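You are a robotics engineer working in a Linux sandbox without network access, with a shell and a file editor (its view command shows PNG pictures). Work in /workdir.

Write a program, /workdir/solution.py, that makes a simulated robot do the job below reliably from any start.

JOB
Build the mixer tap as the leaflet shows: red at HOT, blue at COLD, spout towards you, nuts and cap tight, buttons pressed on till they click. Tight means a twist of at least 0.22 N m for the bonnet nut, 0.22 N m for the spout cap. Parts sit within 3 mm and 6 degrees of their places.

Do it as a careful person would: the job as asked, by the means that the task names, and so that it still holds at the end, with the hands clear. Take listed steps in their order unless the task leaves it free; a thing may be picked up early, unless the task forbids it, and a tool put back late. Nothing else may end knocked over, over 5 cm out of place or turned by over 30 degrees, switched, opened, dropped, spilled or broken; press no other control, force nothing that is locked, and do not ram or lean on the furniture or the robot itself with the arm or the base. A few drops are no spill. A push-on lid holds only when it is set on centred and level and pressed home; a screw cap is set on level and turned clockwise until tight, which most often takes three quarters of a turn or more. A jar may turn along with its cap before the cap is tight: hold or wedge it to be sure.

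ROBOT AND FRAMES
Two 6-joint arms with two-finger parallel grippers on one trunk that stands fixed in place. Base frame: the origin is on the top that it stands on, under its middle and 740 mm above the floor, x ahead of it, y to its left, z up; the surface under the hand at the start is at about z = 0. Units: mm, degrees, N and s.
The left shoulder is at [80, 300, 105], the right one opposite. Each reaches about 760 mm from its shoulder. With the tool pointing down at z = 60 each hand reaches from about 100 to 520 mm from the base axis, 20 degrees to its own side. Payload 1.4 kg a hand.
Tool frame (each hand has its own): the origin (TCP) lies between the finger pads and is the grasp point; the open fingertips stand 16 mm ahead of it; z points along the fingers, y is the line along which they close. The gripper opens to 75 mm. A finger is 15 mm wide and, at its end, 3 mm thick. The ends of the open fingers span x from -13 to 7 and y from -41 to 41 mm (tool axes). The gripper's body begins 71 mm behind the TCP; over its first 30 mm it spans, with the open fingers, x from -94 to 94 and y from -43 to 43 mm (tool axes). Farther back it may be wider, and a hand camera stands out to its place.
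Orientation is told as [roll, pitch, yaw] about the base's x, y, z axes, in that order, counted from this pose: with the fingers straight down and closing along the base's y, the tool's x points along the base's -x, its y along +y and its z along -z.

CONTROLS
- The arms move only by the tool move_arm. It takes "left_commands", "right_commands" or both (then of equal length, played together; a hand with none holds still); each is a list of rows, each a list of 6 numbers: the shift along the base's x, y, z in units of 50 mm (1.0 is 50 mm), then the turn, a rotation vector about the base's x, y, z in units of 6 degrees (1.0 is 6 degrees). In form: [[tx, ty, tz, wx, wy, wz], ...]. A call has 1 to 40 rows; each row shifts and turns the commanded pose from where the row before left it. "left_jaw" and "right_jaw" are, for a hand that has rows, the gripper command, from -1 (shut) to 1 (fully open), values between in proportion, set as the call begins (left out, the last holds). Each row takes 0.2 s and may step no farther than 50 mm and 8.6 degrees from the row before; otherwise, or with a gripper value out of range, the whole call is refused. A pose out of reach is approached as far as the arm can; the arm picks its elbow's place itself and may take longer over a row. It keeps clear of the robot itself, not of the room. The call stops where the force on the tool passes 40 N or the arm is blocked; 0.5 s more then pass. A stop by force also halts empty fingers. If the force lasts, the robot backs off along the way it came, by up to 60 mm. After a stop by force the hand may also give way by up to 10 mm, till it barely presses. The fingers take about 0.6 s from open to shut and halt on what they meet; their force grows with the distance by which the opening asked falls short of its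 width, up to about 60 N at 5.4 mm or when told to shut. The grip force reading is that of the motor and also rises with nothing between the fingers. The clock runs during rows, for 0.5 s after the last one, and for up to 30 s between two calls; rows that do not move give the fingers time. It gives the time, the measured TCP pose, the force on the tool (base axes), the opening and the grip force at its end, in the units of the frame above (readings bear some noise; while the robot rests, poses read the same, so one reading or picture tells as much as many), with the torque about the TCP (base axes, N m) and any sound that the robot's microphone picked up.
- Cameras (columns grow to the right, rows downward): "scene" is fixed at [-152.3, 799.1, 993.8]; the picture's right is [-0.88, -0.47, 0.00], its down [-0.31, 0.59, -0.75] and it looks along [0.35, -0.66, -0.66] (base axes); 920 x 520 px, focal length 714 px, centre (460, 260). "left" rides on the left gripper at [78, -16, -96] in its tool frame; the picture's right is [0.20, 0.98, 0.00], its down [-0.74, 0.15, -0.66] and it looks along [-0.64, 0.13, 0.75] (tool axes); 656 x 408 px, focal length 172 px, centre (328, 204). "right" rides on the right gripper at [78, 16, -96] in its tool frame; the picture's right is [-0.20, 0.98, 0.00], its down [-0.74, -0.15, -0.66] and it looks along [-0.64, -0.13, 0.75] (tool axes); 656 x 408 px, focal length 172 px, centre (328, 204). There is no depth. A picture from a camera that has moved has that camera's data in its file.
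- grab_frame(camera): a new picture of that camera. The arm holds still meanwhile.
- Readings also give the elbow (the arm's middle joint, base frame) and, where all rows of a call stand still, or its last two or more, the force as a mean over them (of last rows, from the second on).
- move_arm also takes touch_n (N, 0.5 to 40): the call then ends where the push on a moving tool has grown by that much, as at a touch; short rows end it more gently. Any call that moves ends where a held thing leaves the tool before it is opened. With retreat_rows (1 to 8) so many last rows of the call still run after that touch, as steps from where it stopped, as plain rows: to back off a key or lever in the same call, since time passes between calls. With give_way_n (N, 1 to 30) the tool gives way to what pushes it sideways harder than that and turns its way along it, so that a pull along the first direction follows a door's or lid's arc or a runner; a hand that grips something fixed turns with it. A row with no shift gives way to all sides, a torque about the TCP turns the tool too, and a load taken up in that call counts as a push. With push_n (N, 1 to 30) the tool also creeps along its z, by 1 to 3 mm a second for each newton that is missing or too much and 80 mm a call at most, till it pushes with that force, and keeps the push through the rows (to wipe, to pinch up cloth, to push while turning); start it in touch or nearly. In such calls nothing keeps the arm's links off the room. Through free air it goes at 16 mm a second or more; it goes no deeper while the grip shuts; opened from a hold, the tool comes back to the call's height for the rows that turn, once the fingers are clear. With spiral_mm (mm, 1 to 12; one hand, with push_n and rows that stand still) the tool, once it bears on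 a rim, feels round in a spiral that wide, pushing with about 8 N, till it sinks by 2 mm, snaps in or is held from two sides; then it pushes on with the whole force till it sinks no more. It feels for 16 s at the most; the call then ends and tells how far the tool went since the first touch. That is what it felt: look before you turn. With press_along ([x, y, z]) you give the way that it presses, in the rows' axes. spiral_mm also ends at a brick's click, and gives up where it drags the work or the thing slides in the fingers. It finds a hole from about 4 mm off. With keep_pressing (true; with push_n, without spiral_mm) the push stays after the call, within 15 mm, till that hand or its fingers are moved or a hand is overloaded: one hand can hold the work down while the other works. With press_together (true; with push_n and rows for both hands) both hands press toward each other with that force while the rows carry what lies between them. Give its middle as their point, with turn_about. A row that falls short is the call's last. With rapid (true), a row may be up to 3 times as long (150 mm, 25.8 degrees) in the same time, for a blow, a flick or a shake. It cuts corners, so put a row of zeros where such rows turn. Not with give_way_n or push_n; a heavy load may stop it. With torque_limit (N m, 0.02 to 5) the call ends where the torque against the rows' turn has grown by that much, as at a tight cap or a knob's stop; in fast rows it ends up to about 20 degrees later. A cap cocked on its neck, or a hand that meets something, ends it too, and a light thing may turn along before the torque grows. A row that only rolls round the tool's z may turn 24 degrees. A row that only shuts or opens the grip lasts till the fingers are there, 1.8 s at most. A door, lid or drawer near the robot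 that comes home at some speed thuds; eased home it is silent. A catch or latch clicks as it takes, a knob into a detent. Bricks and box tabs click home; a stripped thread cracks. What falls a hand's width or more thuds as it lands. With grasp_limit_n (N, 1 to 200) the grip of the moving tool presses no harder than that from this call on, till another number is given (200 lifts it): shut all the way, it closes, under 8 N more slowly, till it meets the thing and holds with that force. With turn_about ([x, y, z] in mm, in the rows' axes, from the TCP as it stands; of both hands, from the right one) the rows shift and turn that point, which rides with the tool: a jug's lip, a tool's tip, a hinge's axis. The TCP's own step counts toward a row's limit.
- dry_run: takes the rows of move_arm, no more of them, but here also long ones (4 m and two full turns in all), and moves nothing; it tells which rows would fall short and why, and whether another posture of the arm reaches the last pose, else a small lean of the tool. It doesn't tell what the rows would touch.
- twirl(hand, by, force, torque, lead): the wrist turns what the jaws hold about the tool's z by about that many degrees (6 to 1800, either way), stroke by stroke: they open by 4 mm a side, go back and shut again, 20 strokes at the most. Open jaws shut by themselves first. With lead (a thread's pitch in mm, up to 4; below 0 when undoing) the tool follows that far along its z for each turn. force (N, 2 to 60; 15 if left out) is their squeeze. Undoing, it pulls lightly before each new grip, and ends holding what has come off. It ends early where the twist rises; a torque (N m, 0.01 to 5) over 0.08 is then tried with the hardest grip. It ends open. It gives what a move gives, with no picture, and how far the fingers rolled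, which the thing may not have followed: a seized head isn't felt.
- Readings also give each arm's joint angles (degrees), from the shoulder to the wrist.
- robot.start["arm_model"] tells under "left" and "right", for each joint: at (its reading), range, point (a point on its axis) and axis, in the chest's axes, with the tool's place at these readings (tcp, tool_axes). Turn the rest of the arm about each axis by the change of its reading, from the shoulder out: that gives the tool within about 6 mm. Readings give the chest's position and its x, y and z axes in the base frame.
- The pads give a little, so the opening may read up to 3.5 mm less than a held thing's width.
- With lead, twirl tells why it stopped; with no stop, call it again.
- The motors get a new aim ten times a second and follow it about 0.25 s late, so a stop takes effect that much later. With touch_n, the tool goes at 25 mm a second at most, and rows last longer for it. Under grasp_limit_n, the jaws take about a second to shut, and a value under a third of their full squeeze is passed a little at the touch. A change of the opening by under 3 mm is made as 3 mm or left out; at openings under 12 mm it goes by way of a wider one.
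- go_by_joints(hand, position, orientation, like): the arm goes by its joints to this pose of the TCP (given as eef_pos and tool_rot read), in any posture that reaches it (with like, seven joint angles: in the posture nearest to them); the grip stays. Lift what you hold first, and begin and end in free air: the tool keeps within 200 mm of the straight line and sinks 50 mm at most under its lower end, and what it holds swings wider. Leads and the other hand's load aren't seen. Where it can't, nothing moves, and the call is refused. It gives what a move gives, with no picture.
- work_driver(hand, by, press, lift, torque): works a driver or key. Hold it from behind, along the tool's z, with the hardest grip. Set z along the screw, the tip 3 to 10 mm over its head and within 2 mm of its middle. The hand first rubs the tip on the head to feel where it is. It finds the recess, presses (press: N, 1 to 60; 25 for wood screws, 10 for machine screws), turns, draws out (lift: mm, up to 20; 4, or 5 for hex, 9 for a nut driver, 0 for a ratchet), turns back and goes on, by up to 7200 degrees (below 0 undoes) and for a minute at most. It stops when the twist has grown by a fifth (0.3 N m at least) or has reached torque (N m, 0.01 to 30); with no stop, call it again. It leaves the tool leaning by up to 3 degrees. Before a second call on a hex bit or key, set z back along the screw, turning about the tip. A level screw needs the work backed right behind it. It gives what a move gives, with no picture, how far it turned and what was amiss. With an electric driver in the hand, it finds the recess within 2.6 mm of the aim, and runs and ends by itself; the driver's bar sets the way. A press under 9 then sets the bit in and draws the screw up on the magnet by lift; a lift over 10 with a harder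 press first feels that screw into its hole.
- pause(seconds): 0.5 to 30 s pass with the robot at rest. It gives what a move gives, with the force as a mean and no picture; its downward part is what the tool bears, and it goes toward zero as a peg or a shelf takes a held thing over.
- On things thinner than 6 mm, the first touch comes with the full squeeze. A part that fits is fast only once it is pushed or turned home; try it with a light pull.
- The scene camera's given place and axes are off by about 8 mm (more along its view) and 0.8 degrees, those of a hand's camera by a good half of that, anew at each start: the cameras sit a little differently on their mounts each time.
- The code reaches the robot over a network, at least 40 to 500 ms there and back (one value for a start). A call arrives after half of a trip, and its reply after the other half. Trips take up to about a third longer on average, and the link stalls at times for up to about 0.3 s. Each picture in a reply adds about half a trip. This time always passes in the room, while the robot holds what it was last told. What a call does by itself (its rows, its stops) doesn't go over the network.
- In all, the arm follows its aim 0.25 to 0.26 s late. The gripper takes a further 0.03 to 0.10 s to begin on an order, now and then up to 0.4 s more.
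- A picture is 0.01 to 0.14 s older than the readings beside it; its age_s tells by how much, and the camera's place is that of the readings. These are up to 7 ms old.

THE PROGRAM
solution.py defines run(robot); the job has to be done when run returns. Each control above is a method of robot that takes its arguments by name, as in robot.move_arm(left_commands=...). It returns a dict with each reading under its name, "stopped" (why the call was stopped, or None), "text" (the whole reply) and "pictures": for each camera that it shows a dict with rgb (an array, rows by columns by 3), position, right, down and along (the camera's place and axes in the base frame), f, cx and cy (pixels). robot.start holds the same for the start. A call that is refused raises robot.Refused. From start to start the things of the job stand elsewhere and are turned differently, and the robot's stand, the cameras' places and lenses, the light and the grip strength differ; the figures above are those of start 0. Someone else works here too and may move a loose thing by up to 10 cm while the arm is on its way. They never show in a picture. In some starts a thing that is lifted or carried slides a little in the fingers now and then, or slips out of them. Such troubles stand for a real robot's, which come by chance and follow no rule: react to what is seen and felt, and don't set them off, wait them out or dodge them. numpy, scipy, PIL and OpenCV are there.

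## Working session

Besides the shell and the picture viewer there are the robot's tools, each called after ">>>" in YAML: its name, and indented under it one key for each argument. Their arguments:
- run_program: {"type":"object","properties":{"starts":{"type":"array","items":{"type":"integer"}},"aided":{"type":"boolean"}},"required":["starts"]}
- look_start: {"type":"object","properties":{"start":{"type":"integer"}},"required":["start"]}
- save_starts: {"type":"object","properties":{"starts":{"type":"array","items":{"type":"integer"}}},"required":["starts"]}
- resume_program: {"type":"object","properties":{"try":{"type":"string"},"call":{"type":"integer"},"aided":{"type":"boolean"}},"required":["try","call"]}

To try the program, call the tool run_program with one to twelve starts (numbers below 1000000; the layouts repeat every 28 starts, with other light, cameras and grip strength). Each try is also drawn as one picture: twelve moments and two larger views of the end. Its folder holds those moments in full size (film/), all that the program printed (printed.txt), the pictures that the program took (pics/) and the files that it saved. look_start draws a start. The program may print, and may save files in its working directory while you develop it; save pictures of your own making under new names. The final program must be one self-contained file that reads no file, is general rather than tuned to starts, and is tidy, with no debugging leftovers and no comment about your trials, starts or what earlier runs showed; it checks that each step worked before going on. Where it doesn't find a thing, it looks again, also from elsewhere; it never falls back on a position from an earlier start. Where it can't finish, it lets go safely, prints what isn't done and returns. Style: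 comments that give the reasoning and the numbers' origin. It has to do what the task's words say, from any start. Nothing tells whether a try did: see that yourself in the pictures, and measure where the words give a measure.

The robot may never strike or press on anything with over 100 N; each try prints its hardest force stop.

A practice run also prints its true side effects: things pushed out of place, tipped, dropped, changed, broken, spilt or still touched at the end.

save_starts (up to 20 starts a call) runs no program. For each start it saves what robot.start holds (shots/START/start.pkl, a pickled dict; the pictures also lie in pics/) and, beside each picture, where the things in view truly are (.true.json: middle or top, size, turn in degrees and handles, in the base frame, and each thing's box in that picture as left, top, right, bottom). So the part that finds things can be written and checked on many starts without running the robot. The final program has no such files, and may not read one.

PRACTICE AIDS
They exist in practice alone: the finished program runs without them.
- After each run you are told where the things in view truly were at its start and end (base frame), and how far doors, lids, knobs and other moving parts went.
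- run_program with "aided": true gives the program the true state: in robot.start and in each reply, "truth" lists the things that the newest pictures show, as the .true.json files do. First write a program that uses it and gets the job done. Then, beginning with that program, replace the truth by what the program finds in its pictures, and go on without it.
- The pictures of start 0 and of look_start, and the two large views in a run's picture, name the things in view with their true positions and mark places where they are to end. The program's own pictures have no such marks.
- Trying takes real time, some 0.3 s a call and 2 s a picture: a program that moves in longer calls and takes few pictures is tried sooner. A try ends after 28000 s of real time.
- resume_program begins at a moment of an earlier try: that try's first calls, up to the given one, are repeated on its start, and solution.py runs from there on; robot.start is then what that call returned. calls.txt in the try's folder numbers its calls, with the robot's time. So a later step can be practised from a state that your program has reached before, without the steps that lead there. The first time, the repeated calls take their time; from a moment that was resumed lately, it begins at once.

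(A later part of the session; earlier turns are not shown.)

```bash
cd /workdir; cat src/30_vision*
```

```text
# ---------------------------------------------------------------------------- seeing

def sample(image, uv):
    """Bilinear look-up at the pixel positions uv (two leading axes), zero outside."""
    return cv2.remap(image, uv.astype(np.float32), None, cv2.INTER_LINEAR)


class Thing:
    """A shape with a pose: in the base frame or, while it is held, in its hand's tool frame."""

    def __init__(self, name, shape, p=None, R=np.eye(3)):
        self.name, self.shape, self.p, self.R, self.hand = name, shape, p, R, None
        self.slots = self.swell_slot = None  # where the scene keeps its uncertainty
        self.swell = 0.0       # share by which light and blur make it look larger than it is
        self.last_place = np.array([300.0, -100.0, 0.0])
        self.loose = True      # someone may move it, and it may slip
        self.sought = False    # whether it has been looked for since it was lost
        self.tried = []        # places and yaws at which a hand has had a go at it
        self.support = None    # share of its edges that the last picture showed, if in view
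        self.firm = 1.0        # the same in the first picture since it last shifted in the hand

    def pose(self):
        if self.hand is None:
            return self.p, self.R
        return self.hand.p + self.hand.R @ self.p, self.hand.R @ self.R

    def middle(self):
        p, R = self.pose()
        return p + R @ self.shape.middle

    def lose(self):
        self.last_place, self.p, self.hand = self.pose()[0], None, None
        self.loose, self.sought = True, False


class Model:
    """How far an arm's readings are from the truth; the pictures teach it."""
    OFFSET, SLACK, SAG = slice(0, 6), slice(6, 12), slice(12, 18)
    SHIFT, TILT, MOUNT = slice(18, 21), slice(21, 23), slice(23, 29)
    # Spreads in mm and degrees, from fitting camera poses to pictures of known things.
    # Slack is the part of a joint's error that changes from move to move.
    PLAY = np.array([0.1, 0.12, 0.12, 0.25, 0.25, 0.25])
    SPREAD = np.r_[1, 1, 1.5, 2.5, 2.5, 2.5, PLAY, 0, 1, 1, 2, 2, 0, 7, 5, 4, 0.7, 1.2,
                   4, 4, 4, 0.6, 0.6, 0.6]

    def __init__(self, scene, start, name):
        self.name, self.side = name, 1 if name == "right" else -1
        self.chain = Chain(start["arm_model"][name], np.array(start["chest position"]))
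        self.errors, self.slots = np.zeros(len(self.SPREAD)), scene.reserve(self.SPREAD)
        self.fingers = scene.add(name + " fingers", hand_shape(self.side, 75), swell=0)
        self.fingers.p, self.fingers.hand, self.fingers.loose = np.zeros(3), self, False
        # The position readings have a bias that the cameras' places have not.
        self.bias = np.zeros(3)
        self.note(start)
        picture, (p, R) = start["pictures"][name], self.read
        self.lens = np.array([78.3, 16.3 * self.side, -96]), R.T @ camera_axes(picture)
        self.bias = np.array(picture["position"]) - R @ self.lens[0] - p
        self.note(start)
        self.last_seen = self.q
        scene.hands.append(self)

    def note(self, reply):
        """Takes over a reply's readings."""
        angles = Rotation.from_euler("xyz", reply[self.name + "_tool_rot"], degrees=True)
        self.read = np.array(reply[self.name + "_eef_pos"]) + self.bias, angles.as_matrix() @ TOOL_DOWN
        listed = np.array(reply[self.name + "_joint angles"])[JOINTS]
        self.q = self.chain.inverse(*self.read, listed)[0]
        self.opening = reply[self.name + "_gripper_width"]
        self.finger_force = reply[self.name + "_finger_force"]
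        self.force = np.array(reply[self.name + "_contact_force"])
        self.locate()

    def bent(self, q):
        """What to add to the joint readings q, and the levers of the hand's weight."""
        p, R, axes, points = self.chain.forward(q)
        levers = (np.cross(UP, p - 110 * R[:, 2] - points) * axes).sum(1) / 300
        e = self.errors
        return e[self.OFFSET] + e[self.SLACK] + e[self.SAG] * levers, levers

    def stand(self):
        """The turn and shift that take the arm's own frame to the world."""
        tilt, foot = turn(np.r_[self.errors[self.TILT], 0]), self.chain.points[0]
        return tilt, foot - tilt @ foot + self.errors[self.SHIFT]

    def locate(self):
        """Works out the tool's true pose, and the motion that each error gives it."""
        bend, levers = self.bent(self.q)
        p, R, axes, points = self.chain.forward(self.q + bend)
        tilt, shift = self.stand()
        self.p, self.R = tilt @ p + shift, tilt @ R
        joints = twists(axes, points + shift)
        self.motions = np.hstack([joints, joints, joints * levers,
                                  free_twists(self.chain.points[0])[:, :5], np.zeros((6, 6))])

    def camera(self):
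        mount = self.errors[self.MOUNT]
        return self.p + self.R @ (self.lens[0] + mount[:3]), self.R @ turn(mount[3:]) @ self.lens[1]


def camera_axes(picture):
    rough = np.array([picture["right"], picture["down"], picture["along"]]).T
    return Rotation.from_matrix(rough).as_matrix()


class View:
    """A hand camera's picture, prepared for finding edges."""

    def __init__(self, hand, picture):
        self.hand, self.rgb, self.focal = hand, picture["rgb"], picture["f"]
        self.centre = np.array([picture["cx"], picture["cy"]]) - 0.5
        R = camera_axes(picture) @ hand.lens[1].T
        self.tcp = np.array(picture["position"]) - R @ hand.lens[0]
        self.q = hand.chain.inverse(self.tcp, R, hand.q)[0]
        self.opening, self.tint = hand.opening, None
        # Brightness and two colour differences, scaled to a common exposure.
        rgb = cv2.GaussianBlur(self.rgb.astype(np.float32), (0, 0), 0.7)
        rgb *= 150 / np.percentile(rgb[::4, ::4].mean(2), 80)
        image = cv2.transform(rgb, np.array([[1 / 3] * 3, [1.5, -1.5, 0], [0, 1.5, -1.5]]))
        # The edges' direction as a doubled angle, so that dark-to-light equals light-to-dark;
        # slopes well over 5 grey levels a pixel, twice the wood's grain, all count alike.
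        smooth = cv2.GaussianBlur(image, (0, 0), 0.6)
        gx, gy = cv2.Sobel(smooth, -1, 1, 0) / 8, cv2.Sobel(smooth, -1, 0, 1) / 8
        xx, yy, xy = (gx * gx).sum(2), (gy * gy).sum(2), (gx * gy).sum(2)
        grain = np.dstack([xx - yy, 2 * xy]) / (xx + yy + 25)[..., None]
        # Whole numbers take half the memory.
        self.image, self.grain = (16 * image).astype(np.int16), (1000 * grain).astype(np.int16)

    def project(self, points):
        local = (points - self.eye) @ self.axes
        return local[..., :2] / np.maximum(local[..., 2:], 1) * self.focal + self.centre

    def normals(self, points, tangents):
        """Where edge samples fall in the picture, and the edges' normals there."""
        uv = self.project(points)
        along = self.project(points + 0.2 * tangents) - uv
        along /= np.linalg.norm(along, axis=-1, keepdims=True) + 1e-9
        return uv, along[..., ::-1] * (1, -1)

    def pulls(self, points, normals):
        """n x 6: pixels that points move along the normals for a motion (shift, spin)."""
        local = (points - self.eye) @ self.axes
        outward = (normals * local[:, :2]).sum(1) / local[:, 2]
        pull = np.c_[normals, -outward] * (self.focal / local[:, 2:]) @ self.axes.T
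        return np.hstack([pull, np.cross(points, pull)])

    def inside(self, points, border=4):
        uv = self.project(points)
        ahead = (points - self.eye) @ self.axes[:, 2] > 25
        return ahead & (np.abs(uv - self.centre) < self.centre - border).all(-1)

    def mask(self, things):
        """Notes which pixels are clear of these things, with a margin."""
        covered = np.zeros(self.rgb.shape[:2], np.uint8)
        for thing in things:
            p, R = thing.pose()
            for solid in thing.shape.solids:
                uv = np.clip(self.project(solid.corners @ R.T + p), -5000, 5000)
                cv2.fillConvexPoly(covered, cv2.convexHull(uv.round().astype(np.int32)), 1)
        self.clear = 1 - cv2.dilate(covered, np.ones((7, 7)))

    def agreement(self, uv, normals):
        """From -1 to 1: how well the picture has edges with these normals at uv."""
        grain = sample(self.grain, uv) / np.float32(1000)
        return (grain[..., 0] * (normals[..., 0] ** 2 - normals[..., 1] ** 2)
                + grain[..., 1] * 2 * normals[..., 0] * normals[..., 1])

    def nearest_edges(self, uv, normals, reach):
        """Pixels along each normal to the nearest clear edge, and a trust in it from 0 to 1."""
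        steps = np.arange(-reach - 1.5, reach + 1.6, 0.5)
        profile = sample(self.image, uv[:, None] + steps[:, None] * normals[:, None]) / 16
        slope = np.linalg.norm(profile[:, 2:] - profile[:, :-2], axis=2)
        slope, steps = (slope[:, :-2] + 2 * slope[:, 1:-1] + slope[:, 2:]) / 4, steps[3:-3]
        before, here, after = slope[:, :-2], slope[:, 1:-1], slope[:, 2:]
        merit = ((here >= before) & (here > after)) * np.minimum(here, 15)
        merit = merit * np.exp(-0.5 * (steps / (0.6 * reach)) ** 2)
        best = np.arange(len(uv)), merit.argmax(1)
        a, b, c = before[best], here[best], after[best]
        fine = np.clip(0.5 * (a - c) / np.minimum(a - 2 * b + c, -1e-6), -0.5, 0.5)
        return steps[best[1]] + 0.5 * fine, (merit[best] > 0) * np.clip((b - 2) / 5, 0, 1)


class Scene:
    """All poses and both arms' errors, with their joint uncertainty: a Kalman filter.

    Each picture is explained by the edges of the things that are known. That finds the
    camera, and so the fingers, among the things to some tenths of a millimetre, where the
    readings alone are off by a centimetre."""
    SLIDE = (1.5, 0.1, 2, 0.2, 3, 0.2)  # a held part can shift and turn only along the pads

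    def __init__(self):
        self.cov = np.zeros((0, 0))
        self.things, self.hands, self.props = [], [], []

    def reserve(self, spread):
        first = len(self.cov)
        self.cov = np.pad(self.cov, (0, len(spread)))
        slots = slice(first, len(self.cov))
        self.loosen(slots, spread)
        return slots

    def loosen(self, slots, spread):
        self.cov[slots, slots] += np.diag(np.square(spread, dtype=float))

    def add(self, name, shape, swell=0.5):
        """A thing whose place isn't known yet; its edges may seem so many mm too far out."""
        thing = Thing(name, shape)
        thing.slots = self.reserve(np.zeros(6))
        thing.swell_slot = self.reserve([swell / shape.size]).start
        self.things.append(thing)
        return thing

    def put(self, thing, p, R, spread, hand=None):
        """Gives a thing a fresh pose; the spread is in mm along, then degrees about, the axes."""
        thing.p, thing.R, thing.hand = np.array(p, float), R, hand
        self.cov[thing.slots], self.cov[:, thing.slots] = 0, 0
        self.loosen(thing.slots, spread)

    def hand_over(self, thing, p, R, hand):
        """Gives a thing to a hand, at a pose in its tool frame."""
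        self.put(thing, p, R, (1, 0.4, 0.6, 0.5, 1.5, 0.7), hand)
        self.doubt_size(thing)
        thing.firm = 0

    def doubt_size(self, thing):
        """Before another background its edges seem to lie otherwise; that is not to pass for depth."""
        self.cov[thing.swell_slot, thing.swell_slot] += (0.4 / thing.shape.size) ** 2

    def pin(self, thing):
        """Lets a fixed thing define the frame from now on."""
        rows = self.cov[thing.slots]
        self.cov -= rows.T @ np.linalg.solve(rows[:, thing.slots] + 1e-6 * np.eye(6), rows)

    def known(self):
        return [thing for thing in self.things if thing.p is not None]

    def apply(self, step):
        for hand in self.hands:
            hand.errors += step[hand.slots]
            hand.locate()
        for thing in self.known():
            thing.p = thing.p + step[thing.slots][:3]
            thing.R = turn(step[thing.slots][3:]) @ thing.R
            thing.swell += step[thing.swell_slot]

    def motions(self, thing, view):
        """6 x state: how each unknown moves the thing against the camera."""
        motions, hand = np.zeros((6, len(self.cov))), view.hand
        motions[:, thing.slots] = free_twists(thing.pose()[0], hand.R if thing.hand else np.eye(3))
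        motions[:3, thing.swell_slot] = view.eye - thing.middle()  # larger looks like nearer
        if thing.hand is None:
            motions[:, hand.slots] = -hand.motions
        motions[:, hand.slots][:, hand.MOUNT] = -free_twists(view.eye, hand.R)
        return motions

    def hidden(self, points, view, things, owners=None):
        hidden = ~view.inside(points)
        for number, thing in enumerate(things + self.props):
            p, R = thing.pose()
            local, eye = (points - p) @ R, (view.eye - p) @ R
            # Edges lie on solids, so these shrink a little; but keep clear of the fingers' outline.
            grow = np.full(len(points), 0.5 if thing is view.hand.fingers else -0.6)
            if owners is not None:
                grow[owners == number] = -0.6
            for solid in thing.shape.solids:
                hidden |= solid.hides(local, eye, grow)
        return hidden

    def in_sight(self, view):
        """The edge samples that the camera should see, by thing, in the thing's frame."""
        things = [t for t in self.known() if t.hand in (None, view.hand)]
        marks, points = [], []
        for thing in things:
            p, R = thing.pose()
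            marks.append(thing.shape.edges((view.eye - p) @ R))
            points.append(marks[-1][:, :3] @ R.T + p)
        owners = np.concatenate([np.full(len(m), k) for k, m in enumerate(marks)])
        shown = ~self.hidden(np.vstack(points), view, things, owners)
        sight = {thing: marks[k][shown[owners == k]] for k, thing in enumerate(things)}
        if view.opening < 30 or any(t.hand and t.loose for t in things):
            del sight[view.hand.fingers]  # they cover each other, and bend on what they hold
        return {thing: marks for thing, marks in sight.items() if len(marks) >= 6}

    @staticmethod
    def drawn(thing, marks, view):
        p, R = thing.pose()
        points = marks[:, :3] @ R.T + p + thing.swell * (view.eye - thing.middle())
        return (points, *view.normals(points, marks[:, 3:6] @ R.T))

    def support(self, thing, marks, view):
        """The share of a thing's edge samples that have an edge of the picture under them."""
        _, uv, normals = self.drawn(thing, marks, view)
        off, trust = view.nearest_edges(uv, normals, 1.5)
        along = view.agreement(uv[None], normals[None])[0]
        return np.mean((np.abs(off) < 0.9) & (trust > 0.3) & (along > 0.1))

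    def swing(self, thing, view):
        """Turns a thing that swivels about its own axis to where its edges are met best."""
        marks = view.sight[thing]

        def fit(R):
            uv, normals = view.normals(marks[:, :3] @ R.T + thing.p, marks[:, 3:6] @ R.T)
            return view.agreement(uv[None], normals[None]).mean()

        thing.R = max((turn(angle * UP) @ thing.R for angle in np.arange(-25, 25, 0.4)), key=fit)
        thing.support = self.support(thing, marks, view)

    def patches(self, view, sight):
        """For each patch: its thing, its shift by the unknowns, and the shifts that match it."""
        found = []
        for thing, marks in sight.items():
            points, uv, normals = self.drawn(thing, marks, view)
            motions = self.motions(thing, view)
            for patch in np.unique(marks[marks[:, 6] >= 0, 6]):
                mine = marks[:, 6] == patch
                if mine.sum() < 6:
                    continue
                middle = points[mine].mean(0)
                shift = view.pulls(np.array([middle, middle]), np.eye(2)) @ motions
                reach = int(np.clip(3.5 * np.sqrt(np.trace(shift @ self.cov @ shift.T)), 4, 36))
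                steps = np.arange(-reach, reach + 1.0)
                grid = np.stack(np.meshgrid(steps, steps), -1).reshape(-1, 2)
                score = view.agreement(grid[:, None] + uv[mine], normals[mine]).mean(1)
                square = score.reshape(len(steps), -1)
                peaks = np.flatnonzero(square == cv2.dilate(square, np.ones((5, 5))))
                peaks = peaks[np.argsort(-score[peaks])[:10]]
                # Samples closer than 4 pixels repeat each other; clutter alone scores about 0.25.
                count = min(mine.sum() * view.focal / np.linalg.norm(middle - view.eye), mine.sum(), 40)
                spread = 0.6 * np.linalg.inv(normals[mine].T @ normals[mine] / mine.sum() + 0.005 * np.eye(2))
                found.append((thing, shift, grid[peaks], (score[peaks] - 0.25) * count, spread))
        return sorted(found, key=lambda patch: -patch[3][0])

    def match(self, view, sight):
        """The correction that best explains where the patches are, and the things it shows.

        A beam search: each patch that is matched narrows where the others may be."""
        patches = self.patches(view, sight)
        if not patches:
            return np.zeros(len(self.cov)), set()
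        shifts = np.vstack([patch[1] for patch in patches])
        joint = shifts @ self.cov @ shifts.T
        for k, patch in enumerate(patches):
            joint[2 * k:2 * k + 2, 2 * k:2 * k + 2] += patch[4]
        beam = [(0.0, np.zeros(len(joint)), joint, {})]
        for k, (_, _, peaks, worth, spread) in enumerate(patches):
            pair, grown = slice(2 * k, 2 * k + 2), list(beam)
            for score, mean, cov, picks in beam:
                inverse, off = np.linalg.inv(cov[pair, pair]), peaks - mean[pair]
                gain = (worth - 0.5 * ((off @ inverse) * off).sum(1)
                        + 0.5 * np.log(np.linalg.det(inverse @ spread)))
                lever = cov[:, pair] @ inverse
                for j in np.flatnonzero(gain > (-4 if len(picks) < 2 else 0))[:4]:
                    grown.append((score + gain[j], mean + lever @ off[j], cov - lever @ cov[pair],
                                  {**picks, k: peaks[j]}))
            beam = sorted(grown, key=lambda guess: -guess[0])[:16]
        picks = beam[0][3]
        if not picks:
            return np.zeros(len(self.cov)), set()
        rows = np.array([(2 * k, 2 * k + 1) for k in picks]).ravel()
        weights = np.linalg.solve(joint[np.ix_(rows, rows)], np.concatenate(list(picks.values())))
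        return self.cov @ shifts[rows].T @ weights, {patches[k][0] for k in picks}

    def evidence(self, view, sight, reach):
        """Information matrix and vector that the edges give on the unknowns."""
        matrix, vector = np.zeros_like(self.cov), np.zeros(len(self.cov))
        for thing, marks in sight.items():
            points, uv, normals = self.drawn(thing, marks, view)
            off, trust = view.nearest_edges(uv, normals, reach)
            pulls = view.pulls(points, normals)
            weight = trust / (1 + (off / (0.3 * reach)) ** 2) / 0.5 ** 2  # half a pixel a sample
            own, pull = (pulls.T * weight) @ pulls, (pulls.T * weight) @ off
            # Light and blur move all of a thing's edges alike, however many samples there are:
            # by about 0.2 pixels across the view, and in depth as if it were that much larger.
            middle = points.mean(0)
            depth = np.linalg.norm(middle - view.eye)
            size = np.linalg.norm(points - middle, axis=1).mean()
            blur = 0.2 * depth / view.focal
            common = free_twists(middle, aligning(UP, middle - view.eye)) * blur
            common *= np.r_[1, 1, max(1, depth / size / 2), np.full(3, 1 / size / RAD)]
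            damp = np.linalg.inv(np.eye(6) + own @ common @ common.T)
            motions = self.motions(thing, view)
            matrix += motions.T @ damp @ own @ motions
            vector += motions.T @ damp @ pull
        return matrix, vector

    def absorb(self, view):
        """Fits the scene to a picture and notes how well each thing in view showed."""
        hand = view.hand
        kept = np.exp(-np.abs(view.q - hand.last_seen).sum() / 40)  # slack changes as joints turn
        slack = np.arange(len(self.cov))[hand.slots][hand.SLACK]
        hand.errors[hand.SLACK] *= kept
        self.cov[slack] *= kept
        self.cov[:, slack] *= kept
        self.cov[slack, slack] += hand.PLAY ** 2 * (1.2 - kept ** 2)
        hand.q = hand.last_seen = view.q
        hand.fingers.shape = hand_shape(hand.side, round(view.opening, 1))

        def shift(step):
            self.apply(step)
            view.eye, view.axes = hand.camera()

        shift(np.zeros(len(self.cov)))
        sight = self.in_sight(view)
        slid = [thing for thing, marks in sight.items() if thing.hand and thing.loose
                and self.support(thing, marks, view) < 0.8 * thing.firm]
        for thing in slid:
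            self.loosen(thing.slots, self.SLIDE)
            self.doubt_size(thing)
        total, matched = self.match(view, sight)
        shift(total)
        view.sight = self.in_sight(view)
        used = {thing: marks for thing, marks in view.sight.items() if thing in matched}
        for reach in (3, 2.5, 2, 2, 1.5, 1.5):
            matrix, vector = self.evidence(view, used, reach)
            gain = self.cov @ np.linalg.inv(np.eye(len(total)) + matrix @ self.cov)
            step = gain @ (vector + matrix @ total) - total
            shift(step)
            total = total + step
        self.cov = (gain + gain.T) / 2
        view.mask([thing for thing in self.known() if thing.hand is hand])
        for thing in self.things:
            thing.support = None
        for thing, marks in view.sight.items():
            thing.support = self.support(thing, marks, view)
        for thing in slid:
            thing.firm = max(thing.support or 0, 0.5)
```

```bash
cd /workdir; cat src/35_find* src/40_room*
```

```text
# ---------------------------------------------------------------------------- finding

# The part of the table that the arms reach, as a grid of cells.
CELL, CORNER = 2.0, np.array([40.0, -580.0])
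XS, YS = np.arange(CORNER[0], 720, CELL), np.arange(CORNER[1], 440, CELL)
GRID = np.stack(np.meshgrid(XS, YS, indexing="ij"), -1)

# Middle and half width of each colour, as logarithms of brightness, red/green and blue/green,
# all counted from those of the table's wood: that takes out the light and the camera's cast.
COLOURS = {
    "wood": ((-0.2, 0, 0), (0.8, 0.08, 0.15)),
    "teak": ((-0.7, 0.12, 0.07), (0.3, 0.09, 0.15)),
    "dark": ((-0.8, -0.16, 0.3), (0.55, 0.12, 0.17)),
    "pale": ((0.3, -0.16, 0.28), (0.65, 0.1, 0.14)),
    "white": ((0.6, -0.16, 0.28), (0.4, 0.1, 0.14)),
    "brass": ((-0.3, 0.1, -0.95), (0.9, 0.25, 0.65)),
    "red": ((-0.6, 0.9, 0.1), (0.8, 0.55, 0.45)),
    "blue": ((-0.5, -0.55, 0.9), (0.8, 0.5, 0.45)),
}


# The headings to try for a thing that is round, that has two like ends, or neither.
ROUND, LONG, POINTED = (0,), tuple(range(0, 180, 4)), tuple(range(0, 360, 4))
YAWS = range(0, 360, 5)


def slants(*rings):
    """Rotations that tip a thing over by so many degrees, each towards so many sides."""
    return [turn(tip * side) for tip, count in rings for side in circle(1, 0, count=count)]


def at_height(xy, z):
    return np.concatenate([xy, np.full(xy.shape[:-1] + (1,), z)], -1)


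class Search:
    """Looks for things in several pictures at once: first by colour, then by their edges."""

    def __init__(self, scene, views):
        self.scene, self.views, self.layers, self.maps = scene, views, {}, {}
        for view in views:
            if view.tint is None:
                view.tint = self.tint(view).astype(np.float16)

    @staticmethod
    def tint(view):
        """A picture's colours, counted from the commonest warm colour on the table."""
        logs = np.log(cv2.GaussianBlur(view.rgb.astype(np.float32), (0, 0), 0.7) + 4)
        tint = cv2.transform(logs, np.array([[1 / 3] * 3, [1, -1, 0], [0, -1, 1]]))
        spots = at_height(GRID[40:230:5, 60:-90:5].reshape(-1, 2), 0)
        uv = view.project(spots[view.inside(spots)])[None]
        seen = sample(tint, uv)[0][sample(view.clear, uv)[0] > 0] if uv.size else np.zeros((0, 3))
        seen = seen[seen[:, 2] < -0.28]
        if len(seen) < 30:
            return np.full_like(tint, 9)
        some = seen[::len(seen) // 200 + 1]
        crowd = np.exp(-(((some[:, None] - some) / (0.25, 0.04, 0.07)) ** 2).sum(2)).sum(1)
        alike = (np.abs(seen - some[crowd.argmax()]) < (0.4, 0.08, 0.15)).all(1)
        return tint - np.median(seen[alike], 0)

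    def looks(self, colour, points):
        """For each picture: how much some points have the colour, and how well they are seen."""
        points = points.astype(np.float32)
        middle, width = np.array(COLOURS[colour], np.float32)
        for view in self.views:
            if (view, colour) not in self.maps:
                distance = (((view.tint - middle) / width) ** 2).sum(2)
                self.maps[view, colour] = (255 / (1 + distance ** 3)).astype(np.uint8)
            local = (points - view.eye.astype(np.float32)) @ view.axes.astype(np.float32)
            depth = np.maximum(local[..., 2:], 1)
            uv = local[..., :2] / depth * view.focal + view.centre
            yield (sample(self.maps[view, colour], uv) / np.float32(255),
                   sample(view.clear, uv) * (250 ** 2 / (local * local).sum(2)) ** 1.5)

    def share(self, colour, points):
        """The same as a mean over the pictures, the nearer ones counting for more."""
        looks = list(self.looks(colour, points))
        return sum(a * b for a, b in looks) / (sum(b for _, b in looks) + 0.02)

    def layer(self, colour, z):
        key = colour, round(z / 2) * 2
        if key not in self.layers:
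            self.layers[key] = self.share(colour, at_height(GRID, key[1]))
        return self.layers[key]

    def by_colour(self, shape, z, attitudes, area, count=8):
        """The likeliest poses of a shape with its origin at height z: (score, p, R)."""
        best, which = np.zeros(GRID.shape[:2], np.float32), np.zeros(GRID.shape[:2], int)
        for number, R in enumerate(attitudes):
            score = np.zeros_like(best)
            for colour, point, weight in shape.skin:
                x, y, up = R @ point
                move = np.array([[1, 0, -round(y / CELL)], [0, 1, -round(x / CELL)]], np.float32)
                score += weight * cv2.warpAffine(self.layer(colour, z + up), move, best.shape[::-1],
                                                 flags=cv2.INTER_NEAREST)
            which[score > best] = number
            best = np.maximum(best, score)
        best = cv2.GaussianBlur(best, (0, 0), 0.7) * area
        peaks = np.argwhere((best == cv2.dilate(best, np.ones((11, 11)))) & (best > 0.08))
        peaks = sorted(map(tuple, peaks), key=lambda cell: -best[cell])[:count]
        return [(best[cell], np.r_[GRID[cell], z], attitudes[which[cell]]) for cell in peaks]

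    def by_edges(self, shape, p, R, turns):
        """The pose near by at which the shape's edges are met best: (score, p, R)."""
        others = [t for t in self.scene.known() if t.hand is None] + [Thing("guess", shape, p, R)]
        sights = []
        for view in sorted(self.views, key=lambda view: np.linalg.norm(view.eye - p))[:7]:
            marks = shape.edges((view.eye - p) @ R)
            points = marks[:, :3] @ R.T + p
            shown = ~self.scene.hidden(points, view, others)
            shown &= sample(view.clear, view.project(points)[None])[0] > 0
            if shown.sum() > 0.25 * len(marks):
                normals = view.normals(points[shown], marks[shown, 3:6] @ R.T)[1]
                weight = shown.mean() * (250 / np.linalg.norm(view.eye - p)) ** 2
                sights.append((view, points[shown] - p, normals, weight))
        best = (0.0, p, 0.0)
        for step, count in ((1.5, 4), (0.5, 2)) if sights else ():
            steps = np.arange(-count, count + 1) * step
            places = best[1] + at_height(np.stack(np.meshgrid(steps, steps), -1).reshape(-1, 2), 0)
            for angle in best[2] + (steps / 2 if turns else np.zeros(1)):
                score = sum(weight * view.agreement(view.project(
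                    places[:, None] + offsets @ turn(angle * UP).T), normals).mean(1)
                    for view, offsets, normals, weight in sights)
                score = score / (sum(sight[3] for sight in sights) + 0.1)
                if score.max() > best[0]:
                    best = (score.max(), places[score.argmax()], angle)
        return best[0], best[1], turn(best[2] * UP) @ R

    def candidates(self, shape, z, attitudes, area):
        """Poses that both colour and edges speak for, the best first: (colour, edges, p, R)."""
        found = [(colour, *self.by_edges(shape, p, R, len(attitudes) > 1))
                 for colour, p, R in self.by_colour(shape, z, attitudes, area)]
        return sorted(found, key=lambda guess: -guess[0] ** 0.5 * guess[1])

    def fallen(self, shape, headings, near, within, heights):
        """The best pose for a shape that may lie anyhow on a relief: (share of edges met, p, R)."""
        tips = [(0, 1), (20, 6), (40, 12), (65, 16), (90, 24)] if headings == ROUND else [(0, 1), (12, 8), (25, 12)]
        attitudes = [tip @ turn(angle * UP) for tip in slants(*tips) for angle in headings[::2]]
        guesses = self.in_space(shape, attitudes, near, within, heights)
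        found = [(colour, *self.refine(shape, p, R)) for colour, p, R in guesses]
        found = [guess for guess in found if -4 < gap(shape, *guess[2:], 0 * heights) and gap(shape, *guess[2:], heights) < 5]
        return max(found, key=lambda guess: guess[0] ** 0.3 * guess[1], default=(0, 0, None, None))[1:]

    def in_space(self, shape, attitudes, near, within, heights):
        """As by_colour, but at all heights up to the relief: (score, p, R)."""
        step = np.clip(shape.size / 4, 2.5, 5)
        # A round thing has its colours all the way down.
        levels = (1, 0.65, 0.3) if shape.size < 40 else (1,)
        skin = [(colour, point * (1, 1, level) - shape.middle, weight / len(levels))
                for colour, point, weight in shape.skin for level in levels]
        pad = int(max(np.linalg.norm(point) for _, point, _ in skin) / step) + 2
        low = np.r_[np.maximum(near[:2] - within, (80, -480)), 0]
        high = np.r_[np.minimum(near[:2] + within, (580, 400)), 135]
        ranges = [a + step * np.arange(-pad, (b - a) // step + pad) for a, b in zip(low, high)]
        cells = np.stack(np.meshgrid(*ranges, indexing="ij"), -1)
        taken = relief([thing for thing in self.scene.known() if thing.hand is None])
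        free = cells[..., 2] > under(taken, cells[:, :, :1]) - 2
        space = {colour: np.array([self.share(colour, slab) for slab in cells]) * free
                 for colour in {colour for colour, _, _ in skin}}
        inner = (slice(pad, -pad),) * 3
        cells, found = cells[inner], []
        borne = under(cv2.dilate(heights, disc(min(shape.size, 60))), cells[:, :, :1])
        for R in attitudes:
            score = np.zeros(cells.shape[:3], np.float32)
            for colour, point, weight in skin:
                first = pad + (R @ point / step).round().astype(int)
                score += np.float32(weight) * space[colour][tuple(map(slice, first, first + score.shape))]
            drop = -((shape.cloud - shape.middle) @ R[2]).min()
            score *= (cells[..., 2] > drop - step) & (cells[..., 2] < borne + drop + step)
            for _ in range(3):
                cell = np.unravel_index(score.argmax(), score.shape)
                found.append((score[cell], cells[cell], R))
                score[tuple(slice(max(0, k - 5), k + 6) for k in cell)] = 0
        kept = []
        for score, middle, R in sorted(found, key=lambda guess: -guess[0]):
            if score > 0.1 and sum(np.linalg.norm(middle - other[1]) < 20 for other in kept) < 15:
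                kept.append((score, middle, R))
        return [(score, middle - R @ shape.middle, R) for score, middle, R in kept[:60]]

    def refine(self, shape, p, R):
        """Slides and turns a guess on to the pictures' nearest edges: (share of edges met, p, R)."""
        guess = Thing("guess", shape, p, R)
        others = [thing for thing in self.scene.known() if thing.hand is None] + [guess]
        views = sorted(self.views, key=lambda view: np.linalg.norm(view.eye - p) + 999 * (not view.inside(p)))[:4]
        stiffness = np.diag(np.r_[1, 1, 1, np.full(3, (shape.size * RAD) ** 2)])
        for reaches in ((6, 5, 4), (3, 2.5, 2, 1.5), ()):
            sight = {}
            for view in views:
                marks = shape.edges((view.eye - guess.p) @ guess.R)
                points = marks[:, :3] @ guess.R.T + guess.p
                shown = ~self.scene.hidden(points, view, others)
                shown &= sample(view.clear, view.project(points)[None])[0] > 0
                if shown.sum() > 6:
                    sight[view] = marks[shown]
            for reach in reaches:
                middle, matrix, vector = guess.middle(), stiffness.copy(), np.zeros(6)
                for view, marks in sight.items():
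                    points, uv, normals = Scene.drawn(guess, marks, view)
                    off, trust = view.nearest_edges(uv, normals, reach)
                    pulls = view.pulls(points, normals) @ free_twists(middle)
                    weight = trust / (1 + (off / (0.4 * reach)) ** 2)
                    matrix, vector = matrix + (pulls.T * weight) @ pulls, vector + (pulls.T * weight) @ off
                step = np.linalg.solve(matrix, vector)
                guess.R = turn(step[3:]) @ guess.R
                guess.p = middle + step[:3] - guess.R @ shape.middle
        met = sum(self.scene.support(guess, marks, view) * len(marks) for view, marks in sight.items())
        return met / (sum(map(len, sight.values())) + 0.3 * len(shape.marks)), guess.p, guess.R


# ---------------------------------------------------------------------------- obstacles

def outline(points):
    """The cells' polygon under some points, as OpenCV draws it with four fraction bits."""
    return cv2.convexHull(((points[:, :2] - CORNER) / CELL * 16)[:, ::-1].round().astype(np.int32))


def disc(radius):
    cells = np.arange(-int(radius / CELL), int(radius / CELL) + 1) * CELL
    return (np.hypot(*np.meshgrid(cells, cells)) <= radius + 0.5).astype(np.uint8)


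def relief(things, ground=None, apart_from=None):
    """The height of the things' tops over each cell, but for solids near an upright axis."""
    heights = np.zeros(GRID.shape[:2], np.float32) if ground is None else ground.copy()
    lumps = [solid.corners @ thing.R.T + thing.p for thing in things for solid in thing.shape.solids]
    drawn = np.zeros_like(heights)
    for corners in sorted(lumps, key=lambda corners: corners[:, 2].max()):
        if apart_from is None or np.linalg.norm(corners[:, :2] - apart_from[:2], axis=1).max() > 33:
            cv2.fillConvexPoly(drawn, outline(corners), float(corners[:, 2].max()), shift=4)
    return np.maximum(heights, drawn)


def under(heights, points):
    """The values of a map (or of several) under some points."""
    cells = np.clip(((points[..., :2] - CORNER) / CELL).round().astype(int), 0, (len(XS) - 1, len(YS) - 1))
    return heights[..., cells[..., 0], cells[..., 1]]


def gap(shape, p, R, heights):
    """How far a shape with the pose p, R floats above a relief."""
    points = shape.cloud @ R.T + p
    return (points[:, 2] - under(heights, points)).min()


def furniture(search, things):
    """Heights of all that is not a part, wherever no picture shows the table's wood, and the
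    y of the wall on the right."""
    looks = list(search.looks("wood", at_height(GRID, 0)))
    seen = sum(weight > 0.03 for _, weight in looks)
    wood = np.max([share * (weight > 0.03) for share, weight in looks], 0) > 0.4
    wood = cv2.morphologyEx(wood.astype(np.uint8), cv2.MORPH_CLOSE, disc(3)) > 0
    parts = cv2.dilate(relief(things), disc(14)) > 0
    other = cv2.morphologyEx((~wood & ~parts & (seen > 0)).astype(np.uint8), cv2.MORPH_OPEN, disc(5))
    heights = 40 * other.astype(np.float32)  # the pads and plates that lie about are lower
    # Walls stand 10 mm beyond the table's right and back edges.
    right = YS[np.argmax(wood[(XS > 130) & (XS < 480)].mean(0) > 0.4)]
    back = XS[::-1][np.argmax(wood[::-1, (YS > 130) & (YS < 330)].mean(1) > 0.4)]
    heights[(GRID[..., 0] > back) | (GRID[..., 1] < right)] = 0
    heights[(GRID[..., 0] > back + 10) | (GRID[..., 1] < right - 10)] = 900
    # The leaflet covers the table from its foot to the back, and leans back by 0.64 mm a mm.
    covered = ~wood[(XS > back - 90) & (XS < back - 30)]
    span = cv2.morphologyEx((covered.mean(0) > 0.8).astype(np.uint8), cv2.MORPH_OPEN, np.ones((80, 1)))
    span = (span.ravel() > 0) & (YS > right) & (YS < 250)
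    if span.any():
        foot = XS[::-1][np.argmax(wood[::-1, span].mean(1) > 0.5)]
        slope = np.clip(8 + (XS - foot) / 0.64, 0, 270) * (XS > foot)
        heights[:, span] = np.maximum(heights[:, span] * (XS <= foot)[:, None], slope[:, None])
    for y in (300, -300):  # the arms' own bases; Arm.reaches keeps clear of what is higher
        heights[np.linalg.norm(GRID - (60, y), axis=2) < 42] = 60
    return relief(search.scene.props, heights), right - 10


class Obstacles:
    """A height map, grown by several margins, that clouds of points are tried against."""
    MARGINS = (0, 2, 5, 9, 15)

    def __init__(self, heights):
        self.heights = heights
        grown = [cv2.dilate(heights, disc(margin)) for margin in self.MARGINS]
        self.grown = np.array([h + margin * 0.7 * (h > 0) for h, margin in zip(grown, self.MARGINS)])

    def lifts(self, points):
        """For each margin: how far the points would have to rise to keep it."""
        return (under(self.grown, points) - points[:, 2]).max(1)

    def clearance(self, points):
        """The widest margin that the points keep, or -1 if they touch something."""
        return max([-1] + [m for m, lift in zip(self.MARGINS, self.lifts(points)) if lift <= 0])
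```

```bash
cd /workdir; cat src/50_arm*
```

```text
# ---------------------------------------------------------------------------- moving

@lru_cache(None)
def hand_cloud(side, opening):
    """Points all over the hand; a finger's slanted back touches things sooner than it seems to."""
    camera = Solid([(x, side * y, z) for x in (60, 98) for y in (2, 34) for z in (-125, -78)])
    back = [(-13, 0, 13), (-13, 2, 13), (-85, 0, -54), (-85, 25, -54), (-45, 0, -54), (-45, 20, -54)]
    backs = [Solid([(x, sign * (opening / 2 + out), z) for x, out, z in back]) for sign in (1, -1)]
    return np.vstack([hand_shape(side, opening).cloud, camera.surface(10), *(solid.surface() for solid in backs)])


def row(pose, next_pose):
    """The row of move_arm that leads from one pose to the next."""
    return np.r_[(next_pose[0] - pose[0]) / 50, turn_of(next_pose[1] @ pose[1].T) / 6]


class Arm(Model):
    """Moves the tool to true poses: the model turns them into the readings to aim for."""
    # Degrees by which friction leaves each joint short of its aim.
    FRICTION = np.array([0.1, 0.1, 0.1, 0.4, 0.5, 0.45])
    # dry_run objects where the hand comes this near to the shoulder's axis or to the upper arm's.
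    SHOULDER, UPPER_ARM = 49, 22

    def __init__(self, robot, scene, name):
        super().__init__(scene, robot.start, name)
        self.robot, self.scene = robot, scene
        self.order = self.read  # the pose last commanded; rows are steps from it
        self.in_step = False    # whether that is known exactly: a stop leaves it anywhere near
        self.load = self.gripped = self.taken_from = None
        self.clicks = 0
        self.reply = robot.start
        self.wall = -np.inf     # y of the wall on the right, once it has been seen

    def bearing(self, p):
        x, y, _ = p - self.chain.points[0]
        return np.arctan2(y, x) / RAD

    def joints_for(self, p, R, margin):
        """The joint readings at which the tool truly has this pose; None if out of reach."""
        tilt, shift = self.stand()
        bearing = self.bearing(p)
        seed = np.array([bearing, 20, 75, 65, 90, wrapped(bearing - heading(R))])
        q, reached = self.chain.inverse(tilt.T @ (p - shift), tilt.T @ R, seed)
        q = q - self.bent(q - self.bent(q)[0])[0]
        return q if reached and self.chain.margin(q) > margin and q[2] > 15 else None

    def reaches(self, p, R, margin, opening=75):
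        """Whether a pose is so many degrees within the joints' ranges, with the hand off the
        robot and the arm off the wall."""
        q = self.joints_for(p, R, margin)
        # The elbow is straight at 14 degrees; near that, the soft arm steers badly.
        if q is None or q[2] < 35 + 5 * margin:
            return False
        at, tool, axes, (base, shoulder, elbow, pitch, yaw, _) = self.chain.forward(q)
        points = hand_cloud(self.side, opening) @ tool.T + at
        # The joints' housings reach 55 mm from their axes; the yaw motor sticks out by 65 mm.
        rightmost = min(elbow[1] - 55, pitch[1] - 55, (yaw - 22 * self.side * axes[4])[1] - 42)
        return (rightmost + self.errors[self.SHIFT][1] > self.wall + 10 + 2 * margin
                and np.linalg.norm((p - base * (1, -1, 1))[:2]) > 190  # room for the other arm
                and distance(points, shoulder * (1, 1, 0), shoulder) > self.SHOULDER + margin / 3
                and distance(points, shoulder, elbow) > self.UPPER_ARM)

    def allowed(self, poses, lead_in=()):
        """Whether the arm's own control would let it pass these poses. Asked only near its base,
        where reaches() is not exact."""
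        if min(np.linalg.norm((p - self.chain.points[0])[:2]) for p, _ in poses) > 190:
            return True
        if any(self.joints_for(*pose, margin=-2) is None for pose in poses):
            return False
        lead_in = [pose for pose in lead_in if self.joints_for(*pose, margin=0) is not None]
        orders = [self.order] + self.orders(lead_in + poses[::-(len(poses) // 40 + 1)][::-1])
        rows = [step.tolist() for step in map(row, orders, orders[1:])]
        try:
            text = self.robot.dry_run(**{self.name + "_commands": rows})["text"]
        except self.robot.Refused:  # too long a way to be judged
            return True
        return all(int(number) <= len(lead_in) for number in re.findall(r"row (\d+)", text))

    def may_visit(self, poses):
        """The same for poses that are come at from open space, with 3 mm to spare."""
        foot, (p, R) = self.chain.points[0] * (1, 1, 0), poses[0]
        out = unit((p - foot) * (1, 1, 0))
        lead_in = (foot + 260 * out + 100 * UP, attitude(self.bearing(p))), (p + 60 * out, R)
        return self.allowed([(p - 3 * out, R) for p, R in poses], lead_in)

    def call(self, control, **arguments):
        try:
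            self.reply = getattr(self.robot, control)(**arguments)
        except self.robot.Refused as refusal:
            raise Trouble(f"{control} was refused ({refusal})") from refusal
        self.note(self.reply)
        self.listen(self.reply)
        return self.reply

    def listen(self, reply):
        sounds = [line for line in reply["text"].splitlines() if "heard" in line]
        self.clicks += any("snap" in line or "click" in line for line in sounds)

    def lose_step(self):
        self.order, self.in_step = self.read, False

    def send(self, poses, rest=2, opening=None, **options):
        """Commands a list of poses, one a row, then rests for some rows; tells what stopped it."""
        rows, poses = [], [self.order] + poses
        for step in map(row, poses, poses[1:]):
            count = int(max(np.linalg.norm(step[:3]), np.linalg.norm(step[3:]) * 6 / 8.4) / 0.98) + 1
            rows += [(step / count).tolist()] * count
        rows += [[0.0] * 6] * rest
        if opening is not None:
            options[self.name + "_jaw"] = float(np.clip(opening / 37.5 - 1, -1, 1))
        for first in range(0, len(rows), 40):
            reply = self.call("move_arm", **{self.name + "_commands": rows[first:first + 40]}, **options)
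            stopped = reply["stopped"] or ("out of reach" if "out of reach" in reply["text"] else None)
            if self.load and ("left the tool" in reply["text"] or self.opening < self.gripped / 2):
                part, self.load = self.load, None
                part.lose()
                self.lose_step()
                raise Trouble(f"the {part.name} slipped out of the fingers")
            if stopped:
                self.lose_step()
                return stopped
        self.order = poses[-1]
        return None

    def orders(self, poses):
        """What to command for some true poses, leading each joint by its friction."""
        last, orders = self.q, []
        for p, R in poses:
            q = self.joints_for(p, R, margin=-2)
            if q is None:
                raise Trouble(f"the {self.name} hand cannot reach {p.round()}")
            if np.abs(q - last).max() > 1e-6 or not orders:
                lead = self.FRICTION * np.tanh((q - last) / 0.15)
            ordered = np.clip(q + lead, *(self.chain.limits + (0.3, -0.3)).T)
            orders.append(self.chain.forward(ordered)[:2])
            last = q
        return orders

    def follow(self, poses, rest=2, **options):
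        return self.send(self.orders(poses), rest, **options)

    def go(self, poses, **options):
        """Follows poses through free air; where the arm ends up then tells what was commanded."""
        stopped = self.follow(poses, **options)
        if stopped:
            raise Trouble(f"the {self.name} hand was stopped on its way ({stopped})")
        missed = self.q - self.joints_for(*poses[-1], margin=-9)
        ordered = self.chain.inverse(*self.order, self.q)[0]
        self.order = self.chain.forward(ordered + missed * (0.3 if self.in_step else 0.9))[:2]
        self.in_step = True

    def rise(self, height, rest=2):
        self.go(self.line(self.p + height * UP, self.R, min(10, height / 2.5)), rest=rest)

    def touch(self, p, R, force):
        """Goes slowly towards a pose until the push on the tool has grown by so many N."""
        step = min(5, np.linalg.norm(p - self.p) / 4 + 0.5)
        return self.follow(self.line(p, R, step), touch_n=force) is not None

    def push(self, force, rows, **options):
        """Presses straight down; the arm's own control then decides what is commanded."""
        self.send([], rest=rows, push_n=force, press_along=[0, 0, -1], **options)
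        self.lose_step()

    def settle(self, p, R, within=0.5, tries=3):
        """Corrects the pose until the fingertips are near enough to it."""
        for _ in range(tries):
            off = self.p - p + 12 * (self.R - R)[:, 2]
            if np.linalg.norm(off * (1, 1, 0.6)) < within:
                break
            self.go(self.line(p, R, 15))

    def line(self, p, R, step, start=None):
        """Poses on the straight way to a pose, step mm or a quarter as many degrees apart."""
        p0, R0 = start or (self.p, self.R)
        spin = turn_of(R @ R0.T)
        count = int(max(np.linalg.norm(p - p0), 4 * np.linalg.norm(spin)) / step) + 1
        return [(p0 + (p - p0) * k / count, turn(spin * k / count) @ R0) for k in range(1, count + 1)]

    def route(self, p, R, obstacles, opening=None):
        """Up, across above the obstacles, and down to a pose. If need be, the way bows out
        towards the middle of the table, and the hand does its turning there."""
        opening = min(75, 2 * np.ceil(max(self.opening, opening or 0) / 2))
        yaws = [self.bearing(at) + wrapped(heading(axes) - self.bearing(at))
                for at, axes in ((self.p, self.R), (p, R))]
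        first, last = turn(-yaws[0] * UP) @ self.R, turn(-yaws[1] * UP) @ R
        spin = turn_of(last @ first.T)
        length = max(np.linalg.norm((p - self.p)[:2]), 4 * abs(yaws[1] - yaws[0]), 4 * np.linalg.norm(spin))
        inwards = ((290, -150 * self.side, 0) - (p + self.p) / 2) * (1, 1, 0)
        # At least 45 mm up, over any part that was moved unnoticed; at 90, over the shoulder.
        for bow, (begin, end), floor in product((0, 40, 90), ((0, 1), (0, 0.6), (0.4, 1), (0.3, 0.7)), (45, 90)):
            shares = np.linspace(0, 1, int((length + 2 * bow) / (end - begin) / 14) + 2)[:, None]
            places = self.p + (p - self.p) * shares + bow * np.sin(np.pi * shares) * unit(inwards)
            levels = [turn((yaws[0] + (yaws[1] - yaws[0]) * s) * UP) @ turn(spin * s) @ first
                      for s in np.interp(shares[:, 0], (begin, end), (0, 1))]
            poses = self.crossing(places, levels, floor, obstacles, opening)
            if poses:
                # A pose that is given twice lets the lagging arm catch up at a corner.
                up = self.line(np.r_[self.p[:2], poses[0][0][2]], poses[0][1], 25)
                way = up + up[-1:] + poses[2:-1:2] + poses[-1:] * 2 + self.line(p, R, 20, poses[-1])
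                if self.allowed(way):
                    return way
        raise Trouble(f"the {self.name} hand finds no way to {p.round()}")

    def crossing(self, places, levels, floor, obstacles, opening):
        """Lifts poses clear of the obstacles, or gives None. Where the wrist cannot point down
        at that height, the hand leans outwards."""
        cloud = hand_cloud(self.side, opening)
        if self.load:
            cloud = np.vstack([cloud, self.load.shape.cloud @ self.load.R.T + self.load.p])
        bearings = [turn(self.bearing(at) * UP) for at in places]
        apart = np.abs(np.subtract.outer(*[np.arange(len(places))] * 2))
        leans = np.zeros(len(places))
        for _ in range(14):
            axes = [turn(-lean * way[:, 1]) @ level for way, level, lean in zip(bearings, levels, leans)]
            needs, kept = [], []
            for at, tool in zip(places, axes):
                points = cloud @ tool.T + at
                lifts = [lift for lift in obstacles.lifts(points) if lift < 200]  # more is a wall
                needs.append(at[2] + max([floor - points[:, 2].min(), *lifts]))
                kept.append(len(lifts))
            if min(kept) < max(1, min(3, kept[0], kept[-1])) and min(kept[1:]) < 3:
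                return None
            needs = cv2.dilate(np.array(needs), np.ones((5, 1))).ravel()
            needs[0], needs[-1] = max(needs[0], places[0, 2]), max(needs[-1], places[-1, 2])
            tops = np.minimum(np.maximum.accumulate(needs), np.maximum.accumulate(needs[::-1])[::-1])
            poses = [(np.r_[at[:2], top], tool) for at, top, tool in zip(places, tops, axes)]
            short = np.array([self.joints_for(*pose, margin=0.5) is None for pose in poses])
            if not short.any():
                return poses if all(self.reaches(*pose, 0, opening) for pose in poses[2:-2]) else None
            leans = np.max(leans + 4 * short - 3 * apart, 1)
        return None

    def look(self):
        reply = self.robot.grab_frame(camera=self.name)
        self.listen(reply)
        view = View(self, reply["pictures"][self.name])
        nudge = 0.4 * (view.tcp - self.read[0])  # each reading has its own noise, so only in part
        self.bias, self.read = self.bias + nudge, (self.read[0] + nudge, self.read[1])
        self.scene.absorb(view)
        return view
```

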